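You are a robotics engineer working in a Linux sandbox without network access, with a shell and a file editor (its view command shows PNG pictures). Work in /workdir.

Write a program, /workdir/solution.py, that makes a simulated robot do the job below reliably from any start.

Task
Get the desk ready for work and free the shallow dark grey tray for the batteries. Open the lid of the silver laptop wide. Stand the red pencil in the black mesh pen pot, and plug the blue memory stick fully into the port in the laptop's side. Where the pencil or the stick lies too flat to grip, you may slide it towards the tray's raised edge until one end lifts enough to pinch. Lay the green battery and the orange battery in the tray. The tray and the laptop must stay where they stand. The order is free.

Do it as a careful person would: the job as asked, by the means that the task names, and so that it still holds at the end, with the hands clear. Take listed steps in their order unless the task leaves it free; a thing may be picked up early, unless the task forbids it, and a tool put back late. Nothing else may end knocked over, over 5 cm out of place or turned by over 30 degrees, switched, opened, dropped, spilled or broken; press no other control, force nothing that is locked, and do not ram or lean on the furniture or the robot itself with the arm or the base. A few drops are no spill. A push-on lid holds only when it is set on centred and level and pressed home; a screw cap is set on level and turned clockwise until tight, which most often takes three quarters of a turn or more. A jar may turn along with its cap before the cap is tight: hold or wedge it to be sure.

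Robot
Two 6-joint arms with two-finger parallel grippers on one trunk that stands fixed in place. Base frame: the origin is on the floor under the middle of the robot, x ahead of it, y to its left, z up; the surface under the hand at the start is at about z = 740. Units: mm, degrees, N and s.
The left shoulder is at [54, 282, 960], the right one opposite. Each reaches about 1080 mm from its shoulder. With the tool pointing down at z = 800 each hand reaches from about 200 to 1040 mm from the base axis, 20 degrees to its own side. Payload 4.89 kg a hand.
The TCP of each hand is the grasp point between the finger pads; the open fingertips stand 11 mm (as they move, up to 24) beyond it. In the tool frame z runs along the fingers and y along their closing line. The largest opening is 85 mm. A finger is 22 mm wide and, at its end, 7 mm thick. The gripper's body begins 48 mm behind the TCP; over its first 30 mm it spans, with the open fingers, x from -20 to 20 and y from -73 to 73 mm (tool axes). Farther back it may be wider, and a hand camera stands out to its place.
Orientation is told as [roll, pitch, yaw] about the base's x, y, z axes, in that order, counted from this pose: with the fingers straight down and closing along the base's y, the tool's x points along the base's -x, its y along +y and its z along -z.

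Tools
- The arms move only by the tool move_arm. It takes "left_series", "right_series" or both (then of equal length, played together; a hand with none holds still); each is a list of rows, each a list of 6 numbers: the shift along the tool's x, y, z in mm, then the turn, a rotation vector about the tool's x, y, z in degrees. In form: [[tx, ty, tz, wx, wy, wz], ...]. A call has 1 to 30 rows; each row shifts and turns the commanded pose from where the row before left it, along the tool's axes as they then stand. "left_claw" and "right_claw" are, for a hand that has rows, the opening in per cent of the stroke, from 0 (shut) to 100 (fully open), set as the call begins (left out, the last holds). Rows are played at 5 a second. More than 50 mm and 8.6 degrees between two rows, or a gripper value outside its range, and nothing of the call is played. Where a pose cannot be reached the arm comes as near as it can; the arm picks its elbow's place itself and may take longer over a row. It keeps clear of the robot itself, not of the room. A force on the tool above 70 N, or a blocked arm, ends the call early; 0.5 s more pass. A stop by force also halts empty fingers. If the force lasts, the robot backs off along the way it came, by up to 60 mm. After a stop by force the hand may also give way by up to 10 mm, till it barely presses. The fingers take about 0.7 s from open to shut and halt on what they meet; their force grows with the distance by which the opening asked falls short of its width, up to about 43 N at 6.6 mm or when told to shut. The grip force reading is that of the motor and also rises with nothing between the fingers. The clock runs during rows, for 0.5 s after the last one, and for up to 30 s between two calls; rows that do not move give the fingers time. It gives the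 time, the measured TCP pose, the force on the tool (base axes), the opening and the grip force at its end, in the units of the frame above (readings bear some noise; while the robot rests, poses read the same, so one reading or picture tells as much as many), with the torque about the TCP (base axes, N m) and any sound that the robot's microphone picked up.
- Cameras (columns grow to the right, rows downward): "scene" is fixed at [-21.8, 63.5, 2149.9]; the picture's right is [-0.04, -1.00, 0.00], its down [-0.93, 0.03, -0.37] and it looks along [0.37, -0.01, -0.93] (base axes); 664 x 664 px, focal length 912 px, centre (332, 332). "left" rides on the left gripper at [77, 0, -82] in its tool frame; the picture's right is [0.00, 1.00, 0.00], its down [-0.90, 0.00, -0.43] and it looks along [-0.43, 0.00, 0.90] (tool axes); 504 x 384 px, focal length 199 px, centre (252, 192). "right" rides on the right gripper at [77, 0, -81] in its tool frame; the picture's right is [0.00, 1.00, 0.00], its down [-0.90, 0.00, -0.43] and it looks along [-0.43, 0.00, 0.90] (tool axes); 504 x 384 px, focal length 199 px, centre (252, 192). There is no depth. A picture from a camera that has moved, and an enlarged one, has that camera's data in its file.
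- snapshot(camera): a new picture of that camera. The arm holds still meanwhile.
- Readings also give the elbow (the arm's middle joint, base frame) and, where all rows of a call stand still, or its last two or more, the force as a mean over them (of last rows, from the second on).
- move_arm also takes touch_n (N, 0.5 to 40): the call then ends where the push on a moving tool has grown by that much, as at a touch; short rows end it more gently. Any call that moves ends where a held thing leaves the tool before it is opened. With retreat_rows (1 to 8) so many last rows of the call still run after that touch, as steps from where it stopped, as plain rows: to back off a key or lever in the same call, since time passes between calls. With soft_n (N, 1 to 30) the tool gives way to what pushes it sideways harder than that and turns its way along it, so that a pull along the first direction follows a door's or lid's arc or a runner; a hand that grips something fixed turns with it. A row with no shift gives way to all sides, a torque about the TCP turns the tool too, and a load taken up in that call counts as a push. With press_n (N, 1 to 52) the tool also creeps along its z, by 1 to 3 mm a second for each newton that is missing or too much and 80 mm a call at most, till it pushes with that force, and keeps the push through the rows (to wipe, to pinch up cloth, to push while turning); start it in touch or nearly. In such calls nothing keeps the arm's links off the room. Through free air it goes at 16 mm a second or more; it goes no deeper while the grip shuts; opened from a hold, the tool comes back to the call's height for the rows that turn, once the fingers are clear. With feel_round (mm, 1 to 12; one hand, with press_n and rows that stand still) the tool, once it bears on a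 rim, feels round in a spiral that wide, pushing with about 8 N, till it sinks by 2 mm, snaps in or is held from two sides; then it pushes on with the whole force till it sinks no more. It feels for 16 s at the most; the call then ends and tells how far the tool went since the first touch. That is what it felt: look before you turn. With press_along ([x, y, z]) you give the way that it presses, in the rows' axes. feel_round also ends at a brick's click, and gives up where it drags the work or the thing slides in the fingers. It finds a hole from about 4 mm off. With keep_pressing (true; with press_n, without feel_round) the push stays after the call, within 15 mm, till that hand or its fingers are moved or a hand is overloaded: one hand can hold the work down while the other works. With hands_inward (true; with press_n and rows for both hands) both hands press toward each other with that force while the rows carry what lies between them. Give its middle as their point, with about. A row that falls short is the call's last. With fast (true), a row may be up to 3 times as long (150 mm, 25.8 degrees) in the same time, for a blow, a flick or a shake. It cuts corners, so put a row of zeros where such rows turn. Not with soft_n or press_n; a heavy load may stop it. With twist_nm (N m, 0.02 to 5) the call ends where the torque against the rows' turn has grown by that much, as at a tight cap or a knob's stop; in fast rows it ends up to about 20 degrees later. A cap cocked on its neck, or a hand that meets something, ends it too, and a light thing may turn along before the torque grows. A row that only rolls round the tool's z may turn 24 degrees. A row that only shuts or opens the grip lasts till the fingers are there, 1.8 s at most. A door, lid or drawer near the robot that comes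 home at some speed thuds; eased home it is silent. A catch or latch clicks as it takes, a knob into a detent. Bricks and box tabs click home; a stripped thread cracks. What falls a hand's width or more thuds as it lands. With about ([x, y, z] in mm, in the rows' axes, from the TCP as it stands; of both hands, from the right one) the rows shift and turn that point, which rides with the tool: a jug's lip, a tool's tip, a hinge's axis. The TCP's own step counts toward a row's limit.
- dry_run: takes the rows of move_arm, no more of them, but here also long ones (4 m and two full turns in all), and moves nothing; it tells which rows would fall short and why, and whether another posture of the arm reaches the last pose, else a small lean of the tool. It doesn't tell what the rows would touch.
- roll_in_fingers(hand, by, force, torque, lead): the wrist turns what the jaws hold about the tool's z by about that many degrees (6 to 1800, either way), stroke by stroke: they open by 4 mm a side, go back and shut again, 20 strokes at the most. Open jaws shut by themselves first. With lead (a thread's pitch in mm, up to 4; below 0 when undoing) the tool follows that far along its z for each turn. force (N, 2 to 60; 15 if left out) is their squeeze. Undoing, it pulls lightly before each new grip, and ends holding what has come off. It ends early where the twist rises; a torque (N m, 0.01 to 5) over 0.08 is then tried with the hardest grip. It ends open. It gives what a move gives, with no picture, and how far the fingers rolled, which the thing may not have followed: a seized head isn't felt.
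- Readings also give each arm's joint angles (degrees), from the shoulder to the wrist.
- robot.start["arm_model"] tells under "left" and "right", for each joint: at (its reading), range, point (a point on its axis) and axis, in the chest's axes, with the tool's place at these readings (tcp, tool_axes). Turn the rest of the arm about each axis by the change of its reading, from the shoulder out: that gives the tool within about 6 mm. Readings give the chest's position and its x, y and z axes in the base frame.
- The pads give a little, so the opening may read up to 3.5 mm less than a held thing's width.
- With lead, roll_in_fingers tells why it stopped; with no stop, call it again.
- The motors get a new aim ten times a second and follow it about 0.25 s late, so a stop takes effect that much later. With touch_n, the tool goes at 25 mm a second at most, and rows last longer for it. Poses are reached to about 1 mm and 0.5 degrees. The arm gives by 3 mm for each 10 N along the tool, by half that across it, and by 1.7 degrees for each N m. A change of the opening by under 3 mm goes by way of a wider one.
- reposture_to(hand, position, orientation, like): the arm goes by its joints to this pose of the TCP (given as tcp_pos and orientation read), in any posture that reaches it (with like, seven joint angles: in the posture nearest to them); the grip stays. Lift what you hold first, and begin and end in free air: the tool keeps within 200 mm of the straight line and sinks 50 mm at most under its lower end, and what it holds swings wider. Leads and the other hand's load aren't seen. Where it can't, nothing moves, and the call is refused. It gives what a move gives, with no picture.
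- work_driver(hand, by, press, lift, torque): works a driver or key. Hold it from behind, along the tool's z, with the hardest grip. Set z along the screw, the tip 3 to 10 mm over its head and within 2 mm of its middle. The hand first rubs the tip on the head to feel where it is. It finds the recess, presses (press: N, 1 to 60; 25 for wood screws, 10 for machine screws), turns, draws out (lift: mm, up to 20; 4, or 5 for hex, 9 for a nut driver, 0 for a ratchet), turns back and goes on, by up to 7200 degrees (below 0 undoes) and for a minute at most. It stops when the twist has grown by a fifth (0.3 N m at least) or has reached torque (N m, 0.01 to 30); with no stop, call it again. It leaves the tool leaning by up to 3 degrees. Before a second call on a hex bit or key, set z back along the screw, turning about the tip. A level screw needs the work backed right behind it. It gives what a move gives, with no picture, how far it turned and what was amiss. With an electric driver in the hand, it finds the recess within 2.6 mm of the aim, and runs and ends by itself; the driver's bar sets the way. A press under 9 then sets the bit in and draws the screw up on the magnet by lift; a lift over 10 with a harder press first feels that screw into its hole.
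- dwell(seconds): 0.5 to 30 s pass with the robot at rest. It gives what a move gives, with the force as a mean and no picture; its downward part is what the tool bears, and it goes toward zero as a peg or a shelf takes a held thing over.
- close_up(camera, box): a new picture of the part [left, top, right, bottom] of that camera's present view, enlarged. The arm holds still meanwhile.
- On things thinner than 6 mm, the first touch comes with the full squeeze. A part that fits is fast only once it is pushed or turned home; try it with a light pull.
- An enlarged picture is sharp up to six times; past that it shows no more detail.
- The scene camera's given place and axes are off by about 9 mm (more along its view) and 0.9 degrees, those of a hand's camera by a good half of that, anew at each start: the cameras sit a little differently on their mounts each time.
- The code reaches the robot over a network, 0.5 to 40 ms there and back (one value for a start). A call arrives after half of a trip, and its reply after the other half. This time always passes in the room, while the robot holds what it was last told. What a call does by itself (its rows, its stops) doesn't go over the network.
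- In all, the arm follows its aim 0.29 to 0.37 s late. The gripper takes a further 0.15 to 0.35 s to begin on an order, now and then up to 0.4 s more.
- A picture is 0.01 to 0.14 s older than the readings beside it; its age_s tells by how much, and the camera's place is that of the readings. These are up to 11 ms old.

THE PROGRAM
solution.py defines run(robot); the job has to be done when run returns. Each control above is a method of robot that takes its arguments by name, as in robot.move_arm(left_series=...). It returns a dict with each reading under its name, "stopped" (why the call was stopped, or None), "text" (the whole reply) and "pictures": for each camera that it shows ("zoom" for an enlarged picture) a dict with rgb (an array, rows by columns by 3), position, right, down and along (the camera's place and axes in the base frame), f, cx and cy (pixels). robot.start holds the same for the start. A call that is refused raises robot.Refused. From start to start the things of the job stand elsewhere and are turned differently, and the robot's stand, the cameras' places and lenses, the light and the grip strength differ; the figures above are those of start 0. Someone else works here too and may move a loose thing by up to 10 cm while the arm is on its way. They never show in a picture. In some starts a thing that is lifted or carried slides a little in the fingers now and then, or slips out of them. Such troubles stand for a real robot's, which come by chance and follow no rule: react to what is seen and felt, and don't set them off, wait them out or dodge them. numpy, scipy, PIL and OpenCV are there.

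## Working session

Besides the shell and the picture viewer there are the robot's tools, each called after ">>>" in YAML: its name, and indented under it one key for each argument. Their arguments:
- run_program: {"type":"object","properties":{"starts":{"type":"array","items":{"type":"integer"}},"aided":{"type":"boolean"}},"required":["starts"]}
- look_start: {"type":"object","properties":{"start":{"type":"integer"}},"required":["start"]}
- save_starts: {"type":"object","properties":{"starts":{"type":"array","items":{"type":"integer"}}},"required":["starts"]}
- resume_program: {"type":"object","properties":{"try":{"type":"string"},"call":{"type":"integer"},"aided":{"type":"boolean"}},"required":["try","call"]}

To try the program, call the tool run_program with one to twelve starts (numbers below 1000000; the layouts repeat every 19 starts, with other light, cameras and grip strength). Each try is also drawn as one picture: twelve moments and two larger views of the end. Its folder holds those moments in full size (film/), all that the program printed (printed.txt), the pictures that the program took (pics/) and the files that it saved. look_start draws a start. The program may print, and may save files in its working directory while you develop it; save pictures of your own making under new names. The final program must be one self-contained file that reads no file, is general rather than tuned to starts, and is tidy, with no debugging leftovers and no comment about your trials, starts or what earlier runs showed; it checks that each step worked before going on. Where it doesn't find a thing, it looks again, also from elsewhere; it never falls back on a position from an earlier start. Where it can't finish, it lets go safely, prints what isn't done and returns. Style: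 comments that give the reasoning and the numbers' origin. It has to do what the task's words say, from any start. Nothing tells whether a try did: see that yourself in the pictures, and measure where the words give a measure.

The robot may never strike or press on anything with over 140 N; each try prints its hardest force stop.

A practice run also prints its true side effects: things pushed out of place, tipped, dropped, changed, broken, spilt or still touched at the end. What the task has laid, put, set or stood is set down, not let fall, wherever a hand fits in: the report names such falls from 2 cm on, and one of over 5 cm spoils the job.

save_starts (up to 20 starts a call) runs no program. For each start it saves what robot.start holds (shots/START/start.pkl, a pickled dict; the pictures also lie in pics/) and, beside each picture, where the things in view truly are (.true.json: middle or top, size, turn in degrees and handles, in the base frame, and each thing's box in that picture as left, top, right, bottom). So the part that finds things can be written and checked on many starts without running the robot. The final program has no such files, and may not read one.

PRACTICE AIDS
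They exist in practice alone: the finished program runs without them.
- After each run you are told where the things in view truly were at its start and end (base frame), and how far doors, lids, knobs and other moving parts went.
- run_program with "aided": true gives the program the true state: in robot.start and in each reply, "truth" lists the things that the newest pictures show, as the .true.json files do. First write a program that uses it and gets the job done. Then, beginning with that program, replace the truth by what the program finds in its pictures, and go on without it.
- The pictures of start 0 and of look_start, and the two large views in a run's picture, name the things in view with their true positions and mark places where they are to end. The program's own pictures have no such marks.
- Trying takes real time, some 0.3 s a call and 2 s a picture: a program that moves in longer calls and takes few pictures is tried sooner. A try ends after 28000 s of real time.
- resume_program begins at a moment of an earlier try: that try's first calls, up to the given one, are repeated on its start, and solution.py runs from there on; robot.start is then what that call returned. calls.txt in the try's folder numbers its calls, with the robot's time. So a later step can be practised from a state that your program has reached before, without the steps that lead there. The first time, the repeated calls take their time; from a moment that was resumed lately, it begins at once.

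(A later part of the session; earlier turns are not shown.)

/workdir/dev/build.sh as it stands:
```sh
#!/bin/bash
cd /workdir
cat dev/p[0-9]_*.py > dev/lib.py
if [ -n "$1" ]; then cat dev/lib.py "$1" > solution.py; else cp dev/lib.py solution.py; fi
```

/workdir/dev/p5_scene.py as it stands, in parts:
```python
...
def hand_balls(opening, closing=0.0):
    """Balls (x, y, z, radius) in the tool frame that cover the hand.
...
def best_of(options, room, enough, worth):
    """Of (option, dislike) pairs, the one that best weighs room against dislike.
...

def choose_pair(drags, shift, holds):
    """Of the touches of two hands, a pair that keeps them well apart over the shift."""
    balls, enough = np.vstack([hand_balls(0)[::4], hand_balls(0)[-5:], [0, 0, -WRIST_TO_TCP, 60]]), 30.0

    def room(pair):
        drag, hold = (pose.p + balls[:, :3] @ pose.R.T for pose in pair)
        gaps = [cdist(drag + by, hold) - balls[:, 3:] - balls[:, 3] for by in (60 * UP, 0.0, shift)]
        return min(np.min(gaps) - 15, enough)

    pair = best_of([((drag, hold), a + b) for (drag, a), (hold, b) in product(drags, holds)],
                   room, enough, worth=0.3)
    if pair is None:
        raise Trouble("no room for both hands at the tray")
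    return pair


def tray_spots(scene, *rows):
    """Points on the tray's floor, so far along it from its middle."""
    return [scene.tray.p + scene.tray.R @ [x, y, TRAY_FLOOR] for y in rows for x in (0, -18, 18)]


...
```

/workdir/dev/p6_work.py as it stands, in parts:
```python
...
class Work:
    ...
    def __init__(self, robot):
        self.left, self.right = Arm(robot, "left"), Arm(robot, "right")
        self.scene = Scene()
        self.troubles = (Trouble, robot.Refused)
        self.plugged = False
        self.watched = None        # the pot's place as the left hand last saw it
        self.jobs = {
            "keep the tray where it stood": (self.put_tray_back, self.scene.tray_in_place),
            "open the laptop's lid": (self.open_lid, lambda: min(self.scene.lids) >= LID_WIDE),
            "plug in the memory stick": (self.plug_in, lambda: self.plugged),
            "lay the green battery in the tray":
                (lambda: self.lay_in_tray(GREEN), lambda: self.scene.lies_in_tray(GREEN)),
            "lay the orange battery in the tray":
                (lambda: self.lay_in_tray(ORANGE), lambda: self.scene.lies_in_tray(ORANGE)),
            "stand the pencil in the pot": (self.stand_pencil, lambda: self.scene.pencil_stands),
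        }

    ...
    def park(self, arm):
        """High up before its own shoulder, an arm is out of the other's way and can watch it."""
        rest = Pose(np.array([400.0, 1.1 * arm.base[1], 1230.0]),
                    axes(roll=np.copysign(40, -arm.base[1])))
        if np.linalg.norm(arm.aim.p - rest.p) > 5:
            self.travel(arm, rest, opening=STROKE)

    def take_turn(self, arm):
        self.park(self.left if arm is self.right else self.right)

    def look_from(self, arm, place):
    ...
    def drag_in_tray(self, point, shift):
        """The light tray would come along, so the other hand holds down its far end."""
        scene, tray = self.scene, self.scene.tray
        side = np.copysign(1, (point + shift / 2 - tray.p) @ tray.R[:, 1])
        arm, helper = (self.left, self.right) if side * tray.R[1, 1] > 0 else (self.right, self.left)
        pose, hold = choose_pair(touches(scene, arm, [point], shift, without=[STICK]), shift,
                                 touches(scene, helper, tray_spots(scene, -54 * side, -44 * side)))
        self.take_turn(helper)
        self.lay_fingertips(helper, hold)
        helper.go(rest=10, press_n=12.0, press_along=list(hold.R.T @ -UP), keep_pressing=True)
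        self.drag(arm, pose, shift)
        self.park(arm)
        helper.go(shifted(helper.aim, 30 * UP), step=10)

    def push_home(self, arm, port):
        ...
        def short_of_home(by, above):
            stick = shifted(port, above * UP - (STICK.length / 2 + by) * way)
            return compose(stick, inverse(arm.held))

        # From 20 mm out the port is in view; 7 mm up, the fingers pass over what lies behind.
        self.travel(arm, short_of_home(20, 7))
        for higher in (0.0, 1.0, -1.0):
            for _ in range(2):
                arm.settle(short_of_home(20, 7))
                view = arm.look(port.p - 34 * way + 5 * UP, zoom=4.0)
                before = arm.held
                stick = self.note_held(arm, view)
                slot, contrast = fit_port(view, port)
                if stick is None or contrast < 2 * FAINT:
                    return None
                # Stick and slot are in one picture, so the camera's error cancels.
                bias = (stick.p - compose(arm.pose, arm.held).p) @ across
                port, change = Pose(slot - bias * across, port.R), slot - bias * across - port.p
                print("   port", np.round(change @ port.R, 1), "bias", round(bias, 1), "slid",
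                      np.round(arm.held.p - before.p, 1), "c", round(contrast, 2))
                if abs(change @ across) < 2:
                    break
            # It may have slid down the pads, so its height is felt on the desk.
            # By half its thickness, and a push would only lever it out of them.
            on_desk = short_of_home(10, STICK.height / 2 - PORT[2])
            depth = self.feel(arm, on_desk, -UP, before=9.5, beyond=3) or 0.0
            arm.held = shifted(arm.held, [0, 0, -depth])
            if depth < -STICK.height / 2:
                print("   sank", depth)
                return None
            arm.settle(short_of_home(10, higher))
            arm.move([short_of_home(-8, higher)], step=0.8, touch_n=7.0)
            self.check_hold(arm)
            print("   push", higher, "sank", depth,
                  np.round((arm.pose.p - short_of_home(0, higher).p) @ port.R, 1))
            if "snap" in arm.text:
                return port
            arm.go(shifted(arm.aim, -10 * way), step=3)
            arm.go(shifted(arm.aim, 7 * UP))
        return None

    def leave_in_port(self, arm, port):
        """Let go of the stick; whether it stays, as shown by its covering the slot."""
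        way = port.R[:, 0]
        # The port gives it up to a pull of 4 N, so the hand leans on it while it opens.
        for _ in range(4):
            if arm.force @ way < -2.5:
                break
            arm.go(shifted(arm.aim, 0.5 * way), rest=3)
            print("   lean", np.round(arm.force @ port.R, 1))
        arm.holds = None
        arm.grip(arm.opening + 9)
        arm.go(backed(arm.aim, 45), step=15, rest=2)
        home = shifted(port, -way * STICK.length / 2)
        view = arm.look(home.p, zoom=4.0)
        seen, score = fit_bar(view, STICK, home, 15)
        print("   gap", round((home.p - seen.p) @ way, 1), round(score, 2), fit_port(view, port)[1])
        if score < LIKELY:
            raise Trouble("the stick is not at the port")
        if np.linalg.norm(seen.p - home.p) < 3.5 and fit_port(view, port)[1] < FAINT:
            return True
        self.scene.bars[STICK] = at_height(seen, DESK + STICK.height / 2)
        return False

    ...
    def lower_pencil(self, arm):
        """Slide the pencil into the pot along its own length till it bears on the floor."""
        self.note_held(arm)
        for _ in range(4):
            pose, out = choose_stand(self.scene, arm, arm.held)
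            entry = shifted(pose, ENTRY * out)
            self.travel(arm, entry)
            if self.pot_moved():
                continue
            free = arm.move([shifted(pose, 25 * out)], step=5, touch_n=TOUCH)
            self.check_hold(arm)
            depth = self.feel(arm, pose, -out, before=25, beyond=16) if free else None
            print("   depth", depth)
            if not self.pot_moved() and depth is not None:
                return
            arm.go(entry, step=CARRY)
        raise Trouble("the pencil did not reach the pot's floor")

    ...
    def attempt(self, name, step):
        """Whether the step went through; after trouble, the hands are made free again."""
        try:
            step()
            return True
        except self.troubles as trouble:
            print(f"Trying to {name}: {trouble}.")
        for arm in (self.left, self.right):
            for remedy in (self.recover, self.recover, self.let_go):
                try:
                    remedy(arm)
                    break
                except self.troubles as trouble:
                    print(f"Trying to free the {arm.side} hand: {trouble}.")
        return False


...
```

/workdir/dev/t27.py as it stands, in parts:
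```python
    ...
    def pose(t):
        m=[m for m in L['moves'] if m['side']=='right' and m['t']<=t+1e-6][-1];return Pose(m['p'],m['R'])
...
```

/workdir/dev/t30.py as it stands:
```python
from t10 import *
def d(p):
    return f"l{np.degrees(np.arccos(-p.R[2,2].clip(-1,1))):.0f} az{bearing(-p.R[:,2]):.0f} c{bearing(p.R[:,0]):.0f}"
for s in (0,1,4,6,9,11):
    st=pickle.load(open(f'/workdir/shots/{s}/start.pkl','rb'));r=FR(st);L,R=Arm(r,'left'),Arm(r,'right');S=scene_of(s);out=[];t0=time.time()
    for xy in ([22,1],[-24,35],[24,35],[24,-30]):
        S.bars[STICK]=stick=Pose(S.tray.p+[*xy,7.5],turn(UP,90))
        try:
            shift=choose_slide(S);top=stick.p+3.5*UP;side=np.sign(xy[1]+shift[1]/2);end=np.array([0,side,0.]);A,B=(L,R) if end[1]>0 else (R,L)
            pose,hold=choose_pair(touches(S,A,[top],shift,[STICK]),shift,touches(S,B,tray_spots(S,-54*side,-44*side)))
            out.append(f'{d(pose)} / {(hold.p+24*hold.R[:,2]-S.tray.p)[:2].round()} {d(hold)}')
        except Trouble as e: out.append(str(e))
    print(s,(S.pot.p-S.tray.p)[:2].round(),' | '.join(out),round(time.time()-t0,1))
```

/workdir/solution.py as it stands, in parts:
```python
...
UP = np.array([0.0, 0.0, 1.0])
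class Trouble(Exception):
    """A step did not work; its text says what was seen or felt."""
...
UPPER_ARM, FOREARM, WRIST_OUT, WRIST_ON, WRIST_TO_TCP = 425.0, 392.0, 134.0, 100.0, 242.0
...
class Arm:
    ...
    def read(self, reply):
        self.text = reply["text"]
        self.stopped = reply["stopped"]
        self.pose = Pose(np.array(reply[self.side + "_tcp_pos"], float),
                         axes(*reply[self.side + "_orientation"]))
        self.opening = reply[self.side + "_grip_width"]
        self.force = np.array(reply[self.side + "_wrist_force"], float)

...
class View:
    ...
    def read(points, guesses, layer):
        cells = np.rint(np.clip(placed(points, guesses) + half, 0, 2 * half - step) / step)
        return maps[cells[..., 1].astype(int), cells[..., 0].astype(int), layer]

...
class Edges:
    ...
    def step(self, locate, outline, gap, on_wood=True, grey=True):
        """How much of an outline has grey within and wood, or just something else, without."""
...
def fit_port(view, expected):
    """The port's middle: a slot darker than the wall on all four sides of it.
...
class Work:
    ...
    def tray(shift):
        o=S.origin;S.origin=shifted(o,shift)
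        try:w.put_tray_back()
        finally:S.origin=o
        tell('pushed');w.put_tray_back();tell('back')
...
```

View /workdir/pics/a.png

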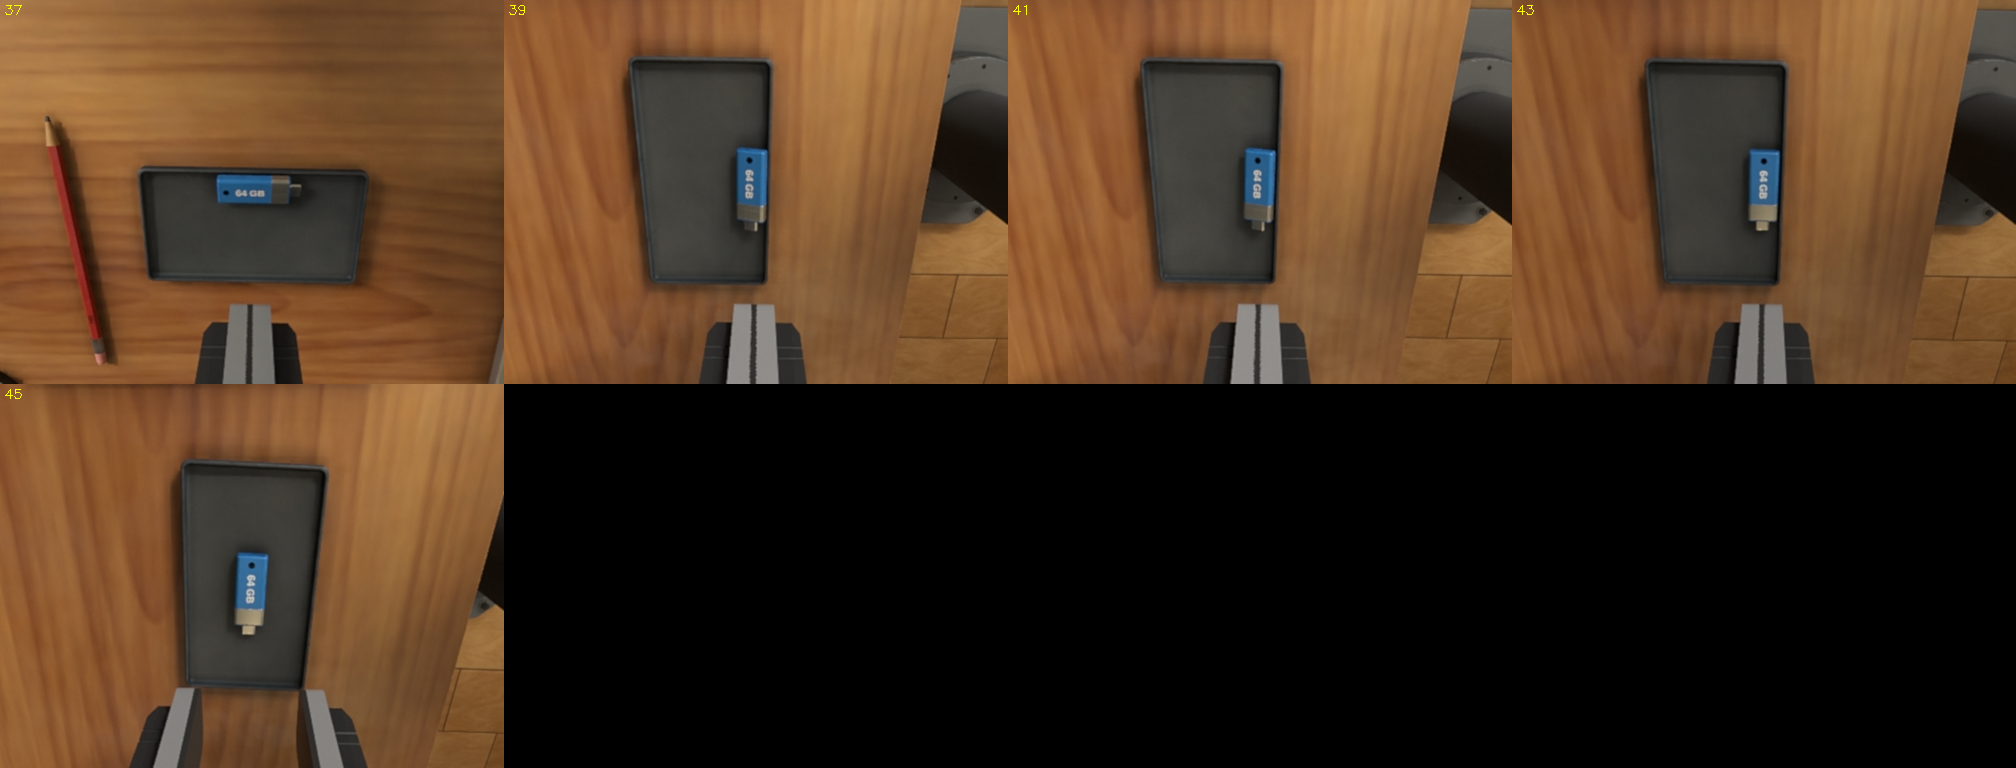

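```bash
cd /workdir; python - <<'EOF'
p='/workdir/dev/p6_work.py'; s=open(p).read()
for old in ['''                before = arm.held
''','''                print("   port", np.round(change @ port.R, 1), "bias", round(bias, 1), "slid",
                      np.round(arm.held.p - before.p, 1), "c", round(contrast, 2))
''','''                print("   sank", depth)
''','''            print("   push", higher, "sank", depth,
                  np.round((arm.pose.p - short_of_home(0, higher).p) @ port.R, 1))
''','''            print("   lean", np.round(arm.force @ port.R, 1))
''','''        print("   gap", round((home.p - seen.p) @ way, 1), round(score, 2), fit_port(view, port)[1])
''','''            print("   depth", depth)
''','''        self.troubles = (Trouble, robot.Refused)
''']:
    assert old in s,old
    s=s.replace(old,'')
s=s.replace('''        """Whether the step went through; after trouble, the hands are made free again."""
        try:
            step()
            return True
        except self.troubles as trouble:
''','''        """Whether the step went through; after trouble, the hands are made free again.

        Any exception counts, a refused call too: nothing may end the work with a thing in hand.
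        """
        try:
            step()
            return True
        except Exception as trouble:
''').replace("except self.troubles as trouble:","except Exception as trouble:")
s=s.replace('''        arm, helper = (self.left, self.right) if side * tray.R[1, 1] > 0 else (self.right, self.left)
''','''        arm = self.left if side * tray.R[1, 1] > 0 else self.right
        helper = self.other(arm)
''')
s=s.replace('''    def take_turn(self, arm):
        self.park(self.left if arm is self.right else self.right)
''','''    def other(self, arm):
        return self.left if arm is self.right else self.right

    def take_turn(self, arm):
        self.park(self.other(arm))
''')
open(p,'w').write(s)
p='/workdir/dev/p5_scene.py'; s=open(p).read()
a=s.index('def choose_pair('); b=s.index('def tray_spots(')
s=s[:a]+'''def choose_pair(drags, shift, holds):
    """Of the touches of two hands, a pair that keeps them at least 15 mm apart."""
    balls = np.vstack([hand_balls(0), [0, 0, -WRIST_TO_TCP, 60]])
    balls, enough = balls[(balls[:, 3] > 20) | (np.arange(len(balls)) % 4 == 0)], 30.0

    def room(pair):
        drag, hold = (pose.p + balls[:, :3] @ pose.R.T for pose in pair)
        apart = np.min([cdist(drag + by, hold) for by in (60 * UP, 0.0, shift)], 0)
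        return min((apart - balls[:, 3:] - balls[:, 3]).min() - 15, enough)

    pair = best_of([((drag, hold), a + b) for (drag, a), (hold, b) in product(drags, holds)],
                   room, enough, worth=0.3)
    if pair is None:
        raise Trouble("no room for both hands at the tray")
    return pair


'''+s[b:]
open(p,'w').write(s)
EOF
cd dev; ./build.sh; awk 'length>100{print FILENAME": "FNR": "length}' ../solution.py; python -m pyflakes ../solution.py 2>/dev/null; timeout 300 python -u t30.py; cat hook_drop.py | sed -n '/^_run=run/,$p'
```

```text
0 [ 131. -123.] l0 az-180 c-90 / [-18.  44.] l30 az90 c90 | l30 az135 c135 / [-18. -44.] l30 az-90 c-90 | l30 az135 c135 / [-18. -44.] l30 az-90 c-90 | l30 az-135 c-135 / [-18.  44.] l30 az90 c90 3.8
1 [ 147. -249.] l0 az-180 c-90 / [-18.  44.] l30 az90 c90 | l30 az135 c135 / [-18. -44.] l30 az-90 c-90 | l30 az135 c135 / [-18. -44.] l30 az-90 c-90 | l30 az-135 c-135 / [-18.  44.] l30 az90 c90 3.8
4 [  40. -172.] l0 az-180 c-90 / [-18.  44.] l30 az90 c90 | l30 az45 c45 / [-11. -47.] l30 az-135 c-135 | l30 az45 c45 / [-11. -47.] l30 az-135 c-135 | l30 az-135 c-135 / [-18.  44.] l30 az90 c90 4.7
6 [  62. -207.] l0 az-180 c-90 / [-18.  44.] l30 az90 c90 | l30 az135 c135 / [-18. -44.] l30 az-90 c-90 | l30 az135 c135 / [-18. -44.] l30 az-90 c-90 | l30 az-135 c-135 / [-18.  44.] l30 az90 c90 3.7
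9 [ 119. -101.] l0 az-180 c-90 / [-18.  44.] l30 az90 c90 | l30 az135 c135 / [-18. -44.] l30 az-90 c-90 | l30 az135 c135 / [-18. -44.] l30 az-90 c-90 | l30 az-135 c-135 / [-18.  44.] l30 az90 c90 3.5
11 [103. -44.] l30 az-135 c-45 / [-18.  44.] l30 az90 c90 | l30 az135 c135 / [-18. -44.] l30 az-90 c-90 | l30 az135 c135 / [-18. -44.] l30 az-90 c-90 | l30 az-135 c-135 / [-18.  44.] l30 az90 c90 3.4
_run=run
def run(robot):
    try:_run(robot)
    finally:
        print('time',_T[0]);_pk.dump(dict(log=_LOG,views=_VIEWS,moves=_MOVES),open('log.pkl','wb'))


# ---- fault injection
_travel=Work.travel;_DROPPED=set();_RNG=[None]
def _tr(self,arm,goal,opening=None,without=()):
    if _RNG[0] is None:_RNG[0]=np.random.default_rng(int(abs(arm.pose.p.sum())*10)+SEED)
    if arm.holds and arm.holds not in _DROPPED and np.linalg.norm(goal.p-arm.aim.p)>60:
        _DROPPED.add(arm.holds)
        balls=np.vstack([hand_balls(arm.opening),bar_balls(arm.holds,arm.held)])
        rows=[p for _,p in arm.rows(route(self.scene,arm,goal,balls,without),CARRY)]
        k=int(len(rows)*_RNG[0].uniform(.2,.9))
        arm.go(*rows[:k+1],step=CARRY+1,rest=0)
        arm.move(rows[k+1:k+3],opening=arm.opening+8,step=CARRY+1,rest=2)
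        print('  INJECTED drop of',arm.holds.name,'at',rows[k].p.round())
        arm.grip(0);raise Trouble('injected')
    return _travel(self,arm,goal,opening,without)
Work.travel=_tr;SEED=1
```

```bash
cd /workdir; ls runs/030_start7; dev/build.sh dev/hook.py
```

```text
calls.txt
film
film.png
log.pkl
pics
printed.txt
solution.py
```

>>> run_program:
  starts: [7,15,101,102,103,104,105,106]

```text
start 7: the program ran to its end; ended at 389 s after 171 calls; force stops 0; side effects: none; picture: runs/031_start7/film.png
truly, at the start (base frame, mm): laptop lid middle [490.0, 255.0, 805.0], turned to 24.4 degrees (shut 0.0, open 130.0); pencil middle [516.0, -174.0, 744.0], turned 180.0 degrees; pen pot middle [592.0, -308.0, 789.0], turned 18.0 degrees; memory stick middle [440.0, -121.0, 747.0], turned 90.0 degrees; laptop middle [478.0, 254.0, 746.0], turned 8.0 degrees; rechargeable battery middle [335.0, -366.0, 747.0], turned 34.0 degrees; battery tray top [440.0, -100.0, 744.0], turned -90.0 degrees; rechargeable battery middle [416.0, -293.0, 747.0], turned 82.0 degrees; curved monitor middle [765.0, -121.0, 1043.0], turned to 0.0 degrees (shut -3.0, open 14.0); interface output knob middle [775.0, 162.0, 791.0], turned to 170.0 degrees (shut 0.0, open 270.0); interface line knob middle [733.0, 166.0, 760.0], turned to 100.0 degrees (shut 0.0, open 270.0); interface gain knob middle [721.0, 210.0, 760.0], turned to 0.0 degrees (shut 0.0, open 270.0); laptop trackpad middle [412.0, 250.0, 751.0], slid to -0.0 (shut 0.0, open 1.0); audio interface middle [782.0, 200.0, 762.0], turned -76.0 degrees
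truly, at the end (base frame, mm): laptop lid middle [650.0, 266.0, 862.0], turned to 113.6 degrees (shut 0.0, open 130.0); pencil middle [607.0, -305.0, 815.0], turned -161.0 degrees; pen pot middle [592.0, -308.0, 789.0], turned 18.0 degrees; memory stick middle [505.0, 456.0, 746.0], turned -173.0 degrees; laptop middle [478.0, 254.0, 746.0], turned 5.0 degrees; rechargeable battery middle [434.0, -131.0, 751.0], turned 1.0 degrees; battery tray top [440.0, -99.0, 744.0], turned -90.0 degrees; rechargeable battery middle [433.0, -66.0, 751.0], turned 0.0 degrees
truly, parts that move: laptop lid turns from 0 (shut) to 130 (open) degrees: 24.4 at the start, 24.4 to 113.6 on the way, 113.6 at the end; curved monitor turns from -3 (shut) to 14 (open) degrees: 0 at the start, 0 to 0 on the way, 0 at the end; interface output knob turns from 0 (shut) to 270 (open) degrees: 170 at the start, 170 to 170 on the way, 170 at the end; interface line knob turns from 0 (shut) to 270 (open) degrees: 100 at the start, 100 to 100 on the way, 100 at the end; interface gain knob turns from 0 (shut) to 270 (open) degrees: 0 at the start, 0 to 0 on the way, 0 at the end; laptop trackpad slides from 0 (shut) to 1 (open) mm: -0 at the start, -0 to -0 on the way, -0 at the end; left mouse button slides from 0 (shut) to 1 (open) mm: -0 at the start, -0 to -0 on the way, -0 at the end; right mouse button slides from 0 (shut) to 1 (open) mm: -0 at the start, -0 to -0 on the way, -0 at the end
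Trying to plug in the memory stick: the memory stick is no longer where it was seen.
   214.7 left ['plug_in', 'push_home']  ['heard: snap']
All done.
time 388.8

start 15: the program ran to its end; ended at 380 s after 167 calls; force stops 0; side effects: none; picture: runs/031_start15/film.png
truly, at the start (base frame, mm): laptop lid middle [540.0, 255.0, 805.0], turned to 24.4 degrees (shut 0.0, open 130.0); pencil middle [384.0, -33.0, 744.0], turned -102.0 degrees; pen pot middle [442.0, -361.0, 789.0], turned 12.0 degrees; memory stick middle [490.0, -121.0, 747.0], turned 90.0 degrees; laptop middle [528.0, 254.0, 746.0], turned 8.0 degrees; rechargeable battery middle [400.0, -187.0, 747.0], turned -127.0 degrees; battery tray top [490.0, -100.0, 744.0], turned -90.0 degrees; rechargeable battery middle [557.0, -179.0, 747.0], turned -168.0 degrees; curved monitor middle [815.0, -121.0, 1043.0], turned to 0.0 degrees (shut -3.0, open 14.0); battery tray middle [490.0, -100.0, 744.0], turned -90.0 degrees; laptop trackpad middle [462.0, 250.0, 751.0], slid to -0.0 (shut 0.0, open 1.0); monitor stand middle [833.0, -118.0, 925.0], turned -89.0 degrees
truly, at the end (base frame, mm): laptop lid middle [700.0, 266.0, 862.0], turned to 113.8 degrees (shut 0.0, open 130.0); pencil middle [437.0, -345.0, 816.0], turned 96.0 degrees; pen pot middle [442.0, -361.0, 789.0], turned 12.0 degrees; memory stick middle [555.0, 456.0, 746.0], turned -1.0 degrees; laptop middle [528.0, 254.0, 746.0], turned 5.0 degrees; rechargeable battery middle [488.0, -131.0, 751.0], turned -180.0 degrees; battery tray top [493.0, -100.0, 744.0], turned -90.0 degrees; rechargeable battery middle [484.0, -69.0, 751.0], turned 180.0 degrees
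truly, parts that move: laptop lid turns from 0 (shut) to 130 (open) degrees: 24.4 at the start, 24.4 to 113.8 on the way, 113.8 at the end; curved monitor turns from -3 (shut) to 14 (open) degrees: 0 at the start, 0 to 0 on the way, 0 at the end; laptop trackpad slides from 0 (shut) to 1 (open) mm: -0 at the start, -0 to -0 on the way, -0 at the end; interface line knob turns from 0 (shut) to 270 (open) degrees: 100 at the start, 100 to 100 on the way, 100 at the end; interface gain knob turns from 0 (shut) to 270 (open) degrees: 0 at the start, 0 to 0 on the way, 0 at the end; interface output knob turns from 0 (shut) to 270 (open) degrees: 170 at the start, 170 to 170 on the way, 170 at the end; left mouse button slides from 0 (shut) to 1 (open) mm: -0 at the start, -0 to -0 on the way, -0 at the end; right mouse button slides from 0 (shut) to 1 (open) mm: -0 at the start, -0 to -0 on the way, -0 at the end
   188.9 left ['plug_in', 'push_home']  ['heard: snap']
All done.
time 379.5

start 101: the program ran to its end; ended at 388 s after 180 calls; force stops 0; side effects: none; picture: runs/031_start101/film.png
truly, at the start (base frame, mm): laptop lid middle [490.0, 255.0, 805.0], turned to 24.4 degrees (shut 0.0, open 130.0); pencil middle [459.0, -214.0, 744.0], turned -33.0 degrees; pen pot middle [502.0, -307.0, 789.0], turned -8.0 degrees; memory stick middle [440.0, -121.0, 747.0], turned 90.0 degrees; laptop middle [478.0, 254.0, 746.0], turned 8.0 degrees; rechargeable battery middle [329.0, -318.0, 747.0], turned -148.0 degrees; battery tray top [440.0, -100.0, 744.0], turned -90.0 degrees; rechargeable battery middle [585.0, -232.0, 747.0], turned 40.0 degrees; curved monitor middle [765.0, -121.0, 1043.0], turned to 0.0 degrees (shut -3.0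, open 14.0); interface output knob middle [775.0, 162.0, 791.0], turned to 170.0 degrees (shut 0.0, open 270.0); interface gain knob middle [721.0, 210.0, 760.0], turned to 0.0 degrees (shut 0.0, open 270.0); interface line knob middle [733.0, 166.0, 760.0], turned to 100.0 degrees (shut 0.0, open 270.0); audio interface middle [782.0, 200.0, 762.0], turned -76.0 degrees; laptop lead middle [815.0, 300.0, 745.0]; laptop lead plug middle [541.0, 447.0, 746.0], turned 97.0 degrees; laptop trackpad middle [412.0, 250.0, 751.0], slid to -0.0 (shut 0.0, open 1.0)
truly, at the end (base frame, mm): laptop lid middle [650.0, 266.0, 862.0], turned to 113.7 degrees (shut 0.0, open 130.0); pencil middle [461.0, -282.0, 816.0], turned -28.0 degrees; pen pot middle [448.0, -270.0, 789.0], turned -8.0 degrees; memory stick middle [505.0, 456.0, 746.0], turned -171.0 degrees; laptop middle [478.0, 254.0, 746.0], turned 5.0 degrees; rechargeable battery middle [434.0, -132.0, 751.0], turned 180.0 degrees; battery tray top [441.0, -100.0, 744.0], turned -90.0 degrees; rechargeable battery middle [434.0, -67.0, 751.0], turned 0.0 degrees
truly, parts that move: laptop lid turns from 0 (shut) to 130 (open) degrees: 24.4 at the start, 24.4 to 113.7 on the way, 113.7 at the end; curved monitor turns from -3 (shut) to 14 (open) degrees: 0 at the start, 0 to 0 on the way, 0 at the end; interface output knob turns from 0 (shut) to 270 (open) degrees: 170 at the start, 170 to 170 on the way, 170 at the end; interface gain knob turns from 0 (shut) to 270 (open) degrees: 0 at the start, 0 to 0 on the way, 0 at the end; interface line knob turns from 0 (shut) to 270 (open) degrees: 100 at the start, 100 to 100 on the way, 100 at the end; laptop trackpad slides from 0 (shut) to 1 (open) mm: -0 at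 the start, -0 to -0 on the way, -0 at the end; left mouse button slides from 0 (shut) to 1 (open) mm: -0 at the start, -0 to -0 on the way, -0 at the end; right mouse button slides from 0 (shut) to 1 (open) mm: -0 at the start, -0 to -0 on the way, -0 at the end
   215.1 left ['plug_in', 'push_home']  ['heard: snap']
   361.3 right ['stand_pencil', 'lower_pencil'] stopped in row 21 (right hand): the held thing left the tool; the commanded pose is now the measured one []
Seeing where the pencil went: the pencil slipped out of the fingers.
All done.
time 387.6

start 102: the program ran to its end; ended at 368 s after 162 calls; force stops 0; side effects: none; picture: runs/031_start102/film.png
truly, at the start (base frame, mm): laptop lid middle [490.0, 255.0, 805.0], turned to 24.4 degrees (shut 0.0, open 130.0); pencil middle [516.0, -174.0, 744.0], turned 180.0 degrees; pen pot middle [592.0, -308.0, 789.0], turned 18.0 degrees; memory stick middle [440.0, -121.0, 747.0], turned 90.0 degrees; laptop middle [478.0, 254.0, 746.0], turned 8.0 degrees; rechargeable battery middle [335.0, -366.0, 747.0], turned 34.0 degrees; battery tray top [440.0, -100.0, 744.0], turned -90.0 degrees; rechargeable battery middle [416.0, -293.0, 747.0], turned 82.0 degrees; curved monitor middle [765.0, -120.0, 1043.0], turned to 0.0 degrees (shut -3.0, open 14.0); laptop trackpad middle [412.0, 250.0, 751.0], slid to -0.0 (shut 0.0, open 1.0); interface output knob middle [775.0, 162.0, 791.0], turned to 170.0 degrees (shut 0.0, open 270.0); interface gain knob middle [721.0, 211.0, 760.0], turned to 0.0 degrees (shut 0.0, open 270.0)
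truly, at the end (base frame, mm): laptop lid middle [649.0, 266.0, 863.0], turned to 113.3 degrees (shut 0.0, open 130.0); pencil middle [607.0, -305.0, 815.0], turned -160.0 degrees; pen pot middle [592.0, -308.0, 789.0], turned 18.0 degrees; memory stick middle [505.0, 456.0, 746.0], turned 0.0 degrees; laptop middle [478.0, 254.0, 746.0], turned 5.0 degrees; rechargeable battery middle [430.0, -132.0, 751.0], turned 1.0 degrees; battery tray top [440.0, -100.0, 744.0], turned -90.0 degrees; rechargeable battery middle [433.0, -68.0, 751.0], turned 0.0 degrees
truly, parts that move: laptop lid turns from 0 (shut) to 130 (open) degrees: 24.4 at the start, 24.4 to 113.3 on the way, 113.3 at the end; curved monitor turns from -3 (shut) to 14 (open) degrees: 0 at the start, 0 to 0 on the way, 0 at the end; laptop trackpad slides from 0 (shut) to 1 (open) mm: -0 at the start, -0 to -0 on the way, -0 at the end; interface output knob turns from 0 (shut) to 270 (open) degrees: 170 at the start, 170 to 170 on the way, 170 at the end; interface gain knob turns from 0 (shut) to 270 (open) degrees: 0 at the start, 0 to 0 on the way, 0 at the end; left mouse button slides from 0 (shut) to 1 (open) mm: -0 at the start, -0 to -0 on the way, -0 at the end; right mouse button slides from 0 (shut) to 1 (open) mm: -0 at the start, -0 to -0 on the way, -0 at the end; recorder erase button slides from 0 (shut) to 2 (open) mm: -0 at the start, -0 to -0 on the way, -0 at the end
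   187.1 left ['plug_in', 'push_home']  ['heard: snap']
All done.
time 368.3

start 103: the program ran to its end; ended at 582 s after 273 calls; force stops 0; side effects: none; picture: runs/031_start103/film.png
truly, at the start (base frame, mm): laptop lid middle [490.0, 255.0, 805.0], turned to 24.4 degrees (shut 0.0, open 130.0); pencil middle [539.0, -167.0, 744.0], turned 16.0 degrees; pen pot middle [532.0, -296.0, 789.0], turned -103.0 degrees; memory stick middle [440.0, -121.0, 747.0], turned 90.0 degrees; laptop middle [478.0, 254.0, 746.0], turned 8.0 degrees; rechargeable battery middle [420.0, -239.0, 747.0], turned -35.0 degrees; battery tray top [440.0, -100.0, 744.0], turned -90.0 degrees; rechargeable battery middle [408.0, -307.0, 747.0], turned 167.0 degrees; curved monitor middle [765.0, -120.0, 1043.0], turned to 0.0 degrees (shut -3.0, open 14.0); laptop trackpad middle [412.0, 250.0, 751.0], slid to -0.0 (shut 0.0, open 1.0); interface output knob middle [775.0, 162.0, 791.0], turned to 170.0 degrees (shut 0.0, open 270.0); interface gain knob middle [721.0, 211.0, 760.0], turned to 0.0 degrees (shut 0.0, open 270.0)
truly, at the end (base frame, mm): laptop lid middle [651.0, 266.0, 862.0], turned to 114.3 degrees (shut 0.0, open 130.0); pencil middle [547.0, -300.0, 815.0], turned -14.0 degrees; pen pot middle [532.0, -296.0, 789.0], turned -103.0 degrees; memory stick middle [505.0, 456.0, 746.0], turned 1.0 degrees; laptop middle [478.0, 254.0, 746.0], turned 5.0 degrees; rechargeable battery middle [437.0, -132.0, 751.0], turned -1.0 degrees; battery tray top [441.0, -99.0, 744.0], turned -90.0 degrees; rechargeable battery middle [433.0, -57.0, 754.0], turned 178.0 degrees
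truly, parts that move: laptop lid turns from 0 (shut) to 130 (open) degrees: 24.4 at the start, 24.4 to 114.3 on the way, 114.3 at the end; curved monitor turns from -3 (shut) to 14 (open) degrees: 0 at the start, 0 to 0 on the way, 0 at the end; laptop trackpad slides from 0 (shut) to 1 (open) mm: -0 at the start, -0 to -0 on the way, -0 at the end; interface output knob turns from 0 (shut) to 270 (open) degrees: 170 at the start, 170 to 170 on the way, 170 at the end; interface gain knob turns from 0 (shut) to 270 (open) degrees: 0 at the start, 0 to 0 on the way, 0 at the end; left mouse button slides from 0 (shut) to 1 (open) mm: -0 at the start, -0 to -0 on the way, -0 at the end; right mouse button slides from 0 (shut) to 1 (open) mm: -0 at the start, -0 to -0 on the way, -0 at the end; recorder erase button slides from 0 (shut) to 2 (open) mm: -0 at the start, -0 to -0 on the way, -0 at the end
   184.2 left ['plug_in', 'push_home']  ['heard: snap']
Not done: lay the orange battery in the tray.
time 582.2

start 104: the program ran to its end; ended at 364 s after 165 calls; force stops 0; side effects: none; picture: runs/031_start104/film.png
truly, at the start (base frame, mm): laptop lid middle [490.0, 205.0, 805.0], turned to 24.4 degrees (shut 0.0, open 130.0); pencil middle [382.0, -69.0, 744.0], turned -5.0 degrees; pen pot middle [559.0, -251.0, 789.0], turned 37.0 degrees; memory stick middle [440.0, -171.0, 747.0], turned 90.0 degrees; laptop middle [478.0, 204.0, 746.0], turned 8.0 degrees; rechargeable battery middle [333.0, -358.0, 747.0], turned -88.0 degrees; battery tray top [440.0, -150.0, 744.0], turned -90.0 degrees; rechargeable battery middle [423.0, -278.0, 747.0], turned 36.0 degrees; curved monitor middle [765.0, -171.0, 1043.0], turned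 to 0.0 degrees (shut -3.0, open 14.0); monitor stand middle [783.0, -168.0, 925.0], turned -89.0 degrees; interface gain knob middle [721.0, 160.0, 760.0], turned to 0.0 degrees (shut 0.0, open 270.0); laptop trackpad middle [412.0, 200.0, 751.0], slid to -0.0 (shut 0.0, open 1.0); interface line knob middle [733.0, 116.0, 760.0], turned to 100.0 degrees (shut 0.0, open 270.0); audio interface middle [782.0, 150.0, 762.0], turned -76.0 degrees
truly, at the end (base frame, mm): laptop lid middle [650.0, 216.0, 862.0], turned to 113.8 degrees (shut 0.0, open 130.0); pencil middle [559.0, -235.0, 815.0], turned -71.0 degrees; pen pot middle [559.0, -251.0, 789.0], turned 37.0 degrees; memory stick middle [505.0, 406.0, 746.0], turned 0.0 degrees; laptop middle [478.0, 204.0, 746.0], turned 5.0 degrees; rechargeable battery middle [433.0, -184.0, 751.0], turned 0.0 degrees; battery tray top [440.0, -150.0, 744.0], turned -90.0 degrees; rechargeable battery middle [430.0, -118.0, 751.0], turned 0.0 degrees
truly, parts that move: laptop lid turns from 0 (shut) to 130 (open) degrees: 24.4 at the start, 24.4 to 113.8 on the way, 113.8 at the end; curved monitor turns from -3 (shut) to 14 (open) degrees: 0 at the start, 0 to 0 on the way, 0 at the end; interface gain knob turns from 0 (shut) to 270 (open) degrees: 0 at the start, 0 to 0 on the way, 0 at the end; laptop trackpad slides from 0 (shut) to 1 (open) mm: -0 at the start, -0 to -0 on the way, -0 at the end; interface line knob turns from 0 (shut) to 270 (open) degrees: 100 at the start, 100 to 100 on the way, 100 at the end; left mouse button slides from 0 (shut) to 1 (open) mm: -0 at the start, -0 to -0 on the way, -0 at the end; right mouse button slides from 0 (shut) to 1 (open) mm: -0 at the start, -0 to -0 on the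 way, -0 at the end; recorder erase button slides from 0 (shut) to 2 (open) mm: -0 at the start, -0 to -0 on the way, -0 at the end
   185.2 left ['plug_in', 'push_home']  ['heard: snap']
All done.
time 363.8

start 105: the program ran to its end; ended at 464 s after 217 calls; force stops 0; side effects: none; picture: runs/031_start105/film.png
truly, at the start (base frame, mm): laptop lid middle [490.0, 255.0, 805.0], turned to 24.4 degrees (shut 0.0, open 130.0); pencil middle [399.0, -277.0, 744.0], turned -6.0 degrees; pen pot middle [585.0, -183.0, 789.0], turned -109.0 degrees; memory stick middle [440.0, -121.0, 747.0], turned 90.0 degrees; laptop middle [478.0, 254.0, 746.0], turned 8.0 degrees; rechargeable battery middle [598.0, -262.0, 747.0], turned 74.0 degrees; battery tray top [440.0, -100.0, 744.0], turned -90.0 degrees; rechargeable battery middle [385.0, -212.0, 747.0], turned 4.0 degrees; curved monitor middle [765.0, -120.0, 1043.0], turned to 0.0 degrees (shut -3.0, open 14.0); monitor stand middle [783.0, -118.0, 925.0], turned -89.0 degrees; laptop trackpad middle [412.0, 250.0, 751.0], slid to -0.0 (shut 0.0, open 1.0); battery tray middle [440.0, -100.0, 744.0], turned -90.0 degrees
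truly, at the end (base frame, mm): laptop lid middle [651.0, 266.0, 862.0], turned to 114.0 degrees (shut 0.0, open 130.0); pencil middle [639.0, -169.0, 816.0], turned 18.0 degrees; pen pot middle [623.0, -173.0, 789.0], turned -111.0 degrees; memory stick middle [505.0, 456.0, 746.0], turned -171.0 degrees; laptop middle [478.0, 254.0, 746.0], turned 4.0 degrees; rechargeable battery middle [423.0, -117.0, 751.0], turned 1.0 degrees; battery tray top [440.0, -99.0, 744.0], turned -90.0 degrees; rechargeable battery middle [448.0, -67.0, 751.0], turned 0.0 degrees
truly, parts that move: laptop lid turns from 0 (shut) to 130 (open) degrees: 24.4 at the start, 24.4 to 114 on the way, 114 at the end; curved monitor turns from -3 (shut) to 14 (open) degrees: 0 at the start, 0 to 0 on the way, 0 at the end; laptop trackpad slides from 0 (shut) to 1 (open) mm: -0 at the start, -0 to -0 on the way, -0 at the end; interface line knob turns from 0 (shut) to 270 (open) degrees: 100 at the start, 100 to 100 on the way, 100 at the end; interface gain knob turns from 0 (shut) to 270 (open) degrees: 0 at the start, 0 to 0 on the way, 0 at the end; interface output knob turns from 0 (shut) to 270 (open) degrees: 170 at the start, 170 to 170 on the way, 170 at the end; left mouse button slides from 0 (shut) to 1 (open) mm: -0 at the start, -0 to -0 on the way, -0 at the end; right mouse button slides from 0 (shut) to 1 (open) mm: -0 at the start, -0 to -0 on the way, -0 at the end
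Trying to plug in the memory stick: the memory stick slipped out of the fingers.
   236.5 left ['pick', 'feel']  ['heard: pop']
   260.8 left ['plug_in', 'push_home']  ['heard: snap']
All done.
time 464.3

start 106: the program ran to its end; ended at 396 s after 181 calls; force stops 0; side effects: none; picture: runs/031_start106/film.png
truly, at the start (base frame, mm): laptop lid middle [490.0, 205.0, 805.0], turned to 24.4 degrees (shut 0.0, open 130.0); pencil middle [359.0, -355.0, 744.0], turned 169.0 degrees; pen pot middle [543.0, -194.0, 789.0], turned 116.0 degrees; memory stick middle [440.0, -171.0, 747.0], turned 90.0 degrees; laptop middle [478.0, 204.0, 746.0], turned 8.0 degrees; rechargeable battery middle [550.0, -412.0, 747.0], turned 102.0 degrees; battery tray top [440.0, -150.0, 744.0], turned -90.0 degrees; rechargeable battery middle [333.0, -181.0, 747.0], turned 102.0 degrees; curved monitor middle [765.0, -170.0, 1043.0], turned to 0.0 degrees (shut -3.0, open 14.0)
truly, at the end (base frame, mm): laptop lid middle [649.0, 216.0, 863.0], turned to 113.4 degrees (shut 0.0, open 130.0); pencil middle [590.0, -167.0, 815.0], turned -158.0 degrees; pen pot middle [576.0, -174.0, 789.0], turned 115.0 degrees; memory stick middle [504.0, 406.0, 746.0], turned -42.0 degrees; laptop middle [478.0, 204.0, 746.0], turned 5.0 degrees; rechargeable battery middle [430.0, -118.0, 751.0], turned 180.0 degrees; battery tray top [439.0, -149.0, 744.0], turned -90.0 degrees; rechargeable battery middle [439.0, -180.0, 751.0], turned 90.0 degrees
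truly, parts that move: laptop lid turns from 0 (shut) to 130 (open) degrees: 24.4 at the start, 24.4 to 113.4 on the way, 113.4 at the end; curved monitor turns from -3 (shut) to 14 (open) degrees: 0 at the start, 0 to 0 on the way, 0 at the end; laptop trackpad slides from 0 (shut) to 1 (open) mm: -0 at the start, -0 to -0 on the way, -0 at the end; interface line knob turns from 0 (shut) to 270 (open) degrees: 100 at the start, 100 to 100 on the way, 100 at the end; interface gain knob turns from 0 (shut) to 270 (open) degrees: 0 at the start, 0 to 0 on the way, 0 at the end; interface output knob turns from 0 (shut) to 270 (open) degrees: 170 at the start, 170 to 170 on the way, 170 at the end; left mouse button slides from 0 (shut) to 1 (open) mm: -0 at the start, -0 to -0 on the way, -0 at the end; right mouse button slides from 0 (shut) to 1 (open) mm: -0 at the start, -0 to -0 on the way, -0 at the end
   219.6 left ['plug_in', 'push_home']  ['heard: snap']
All done.
time 395.8
```

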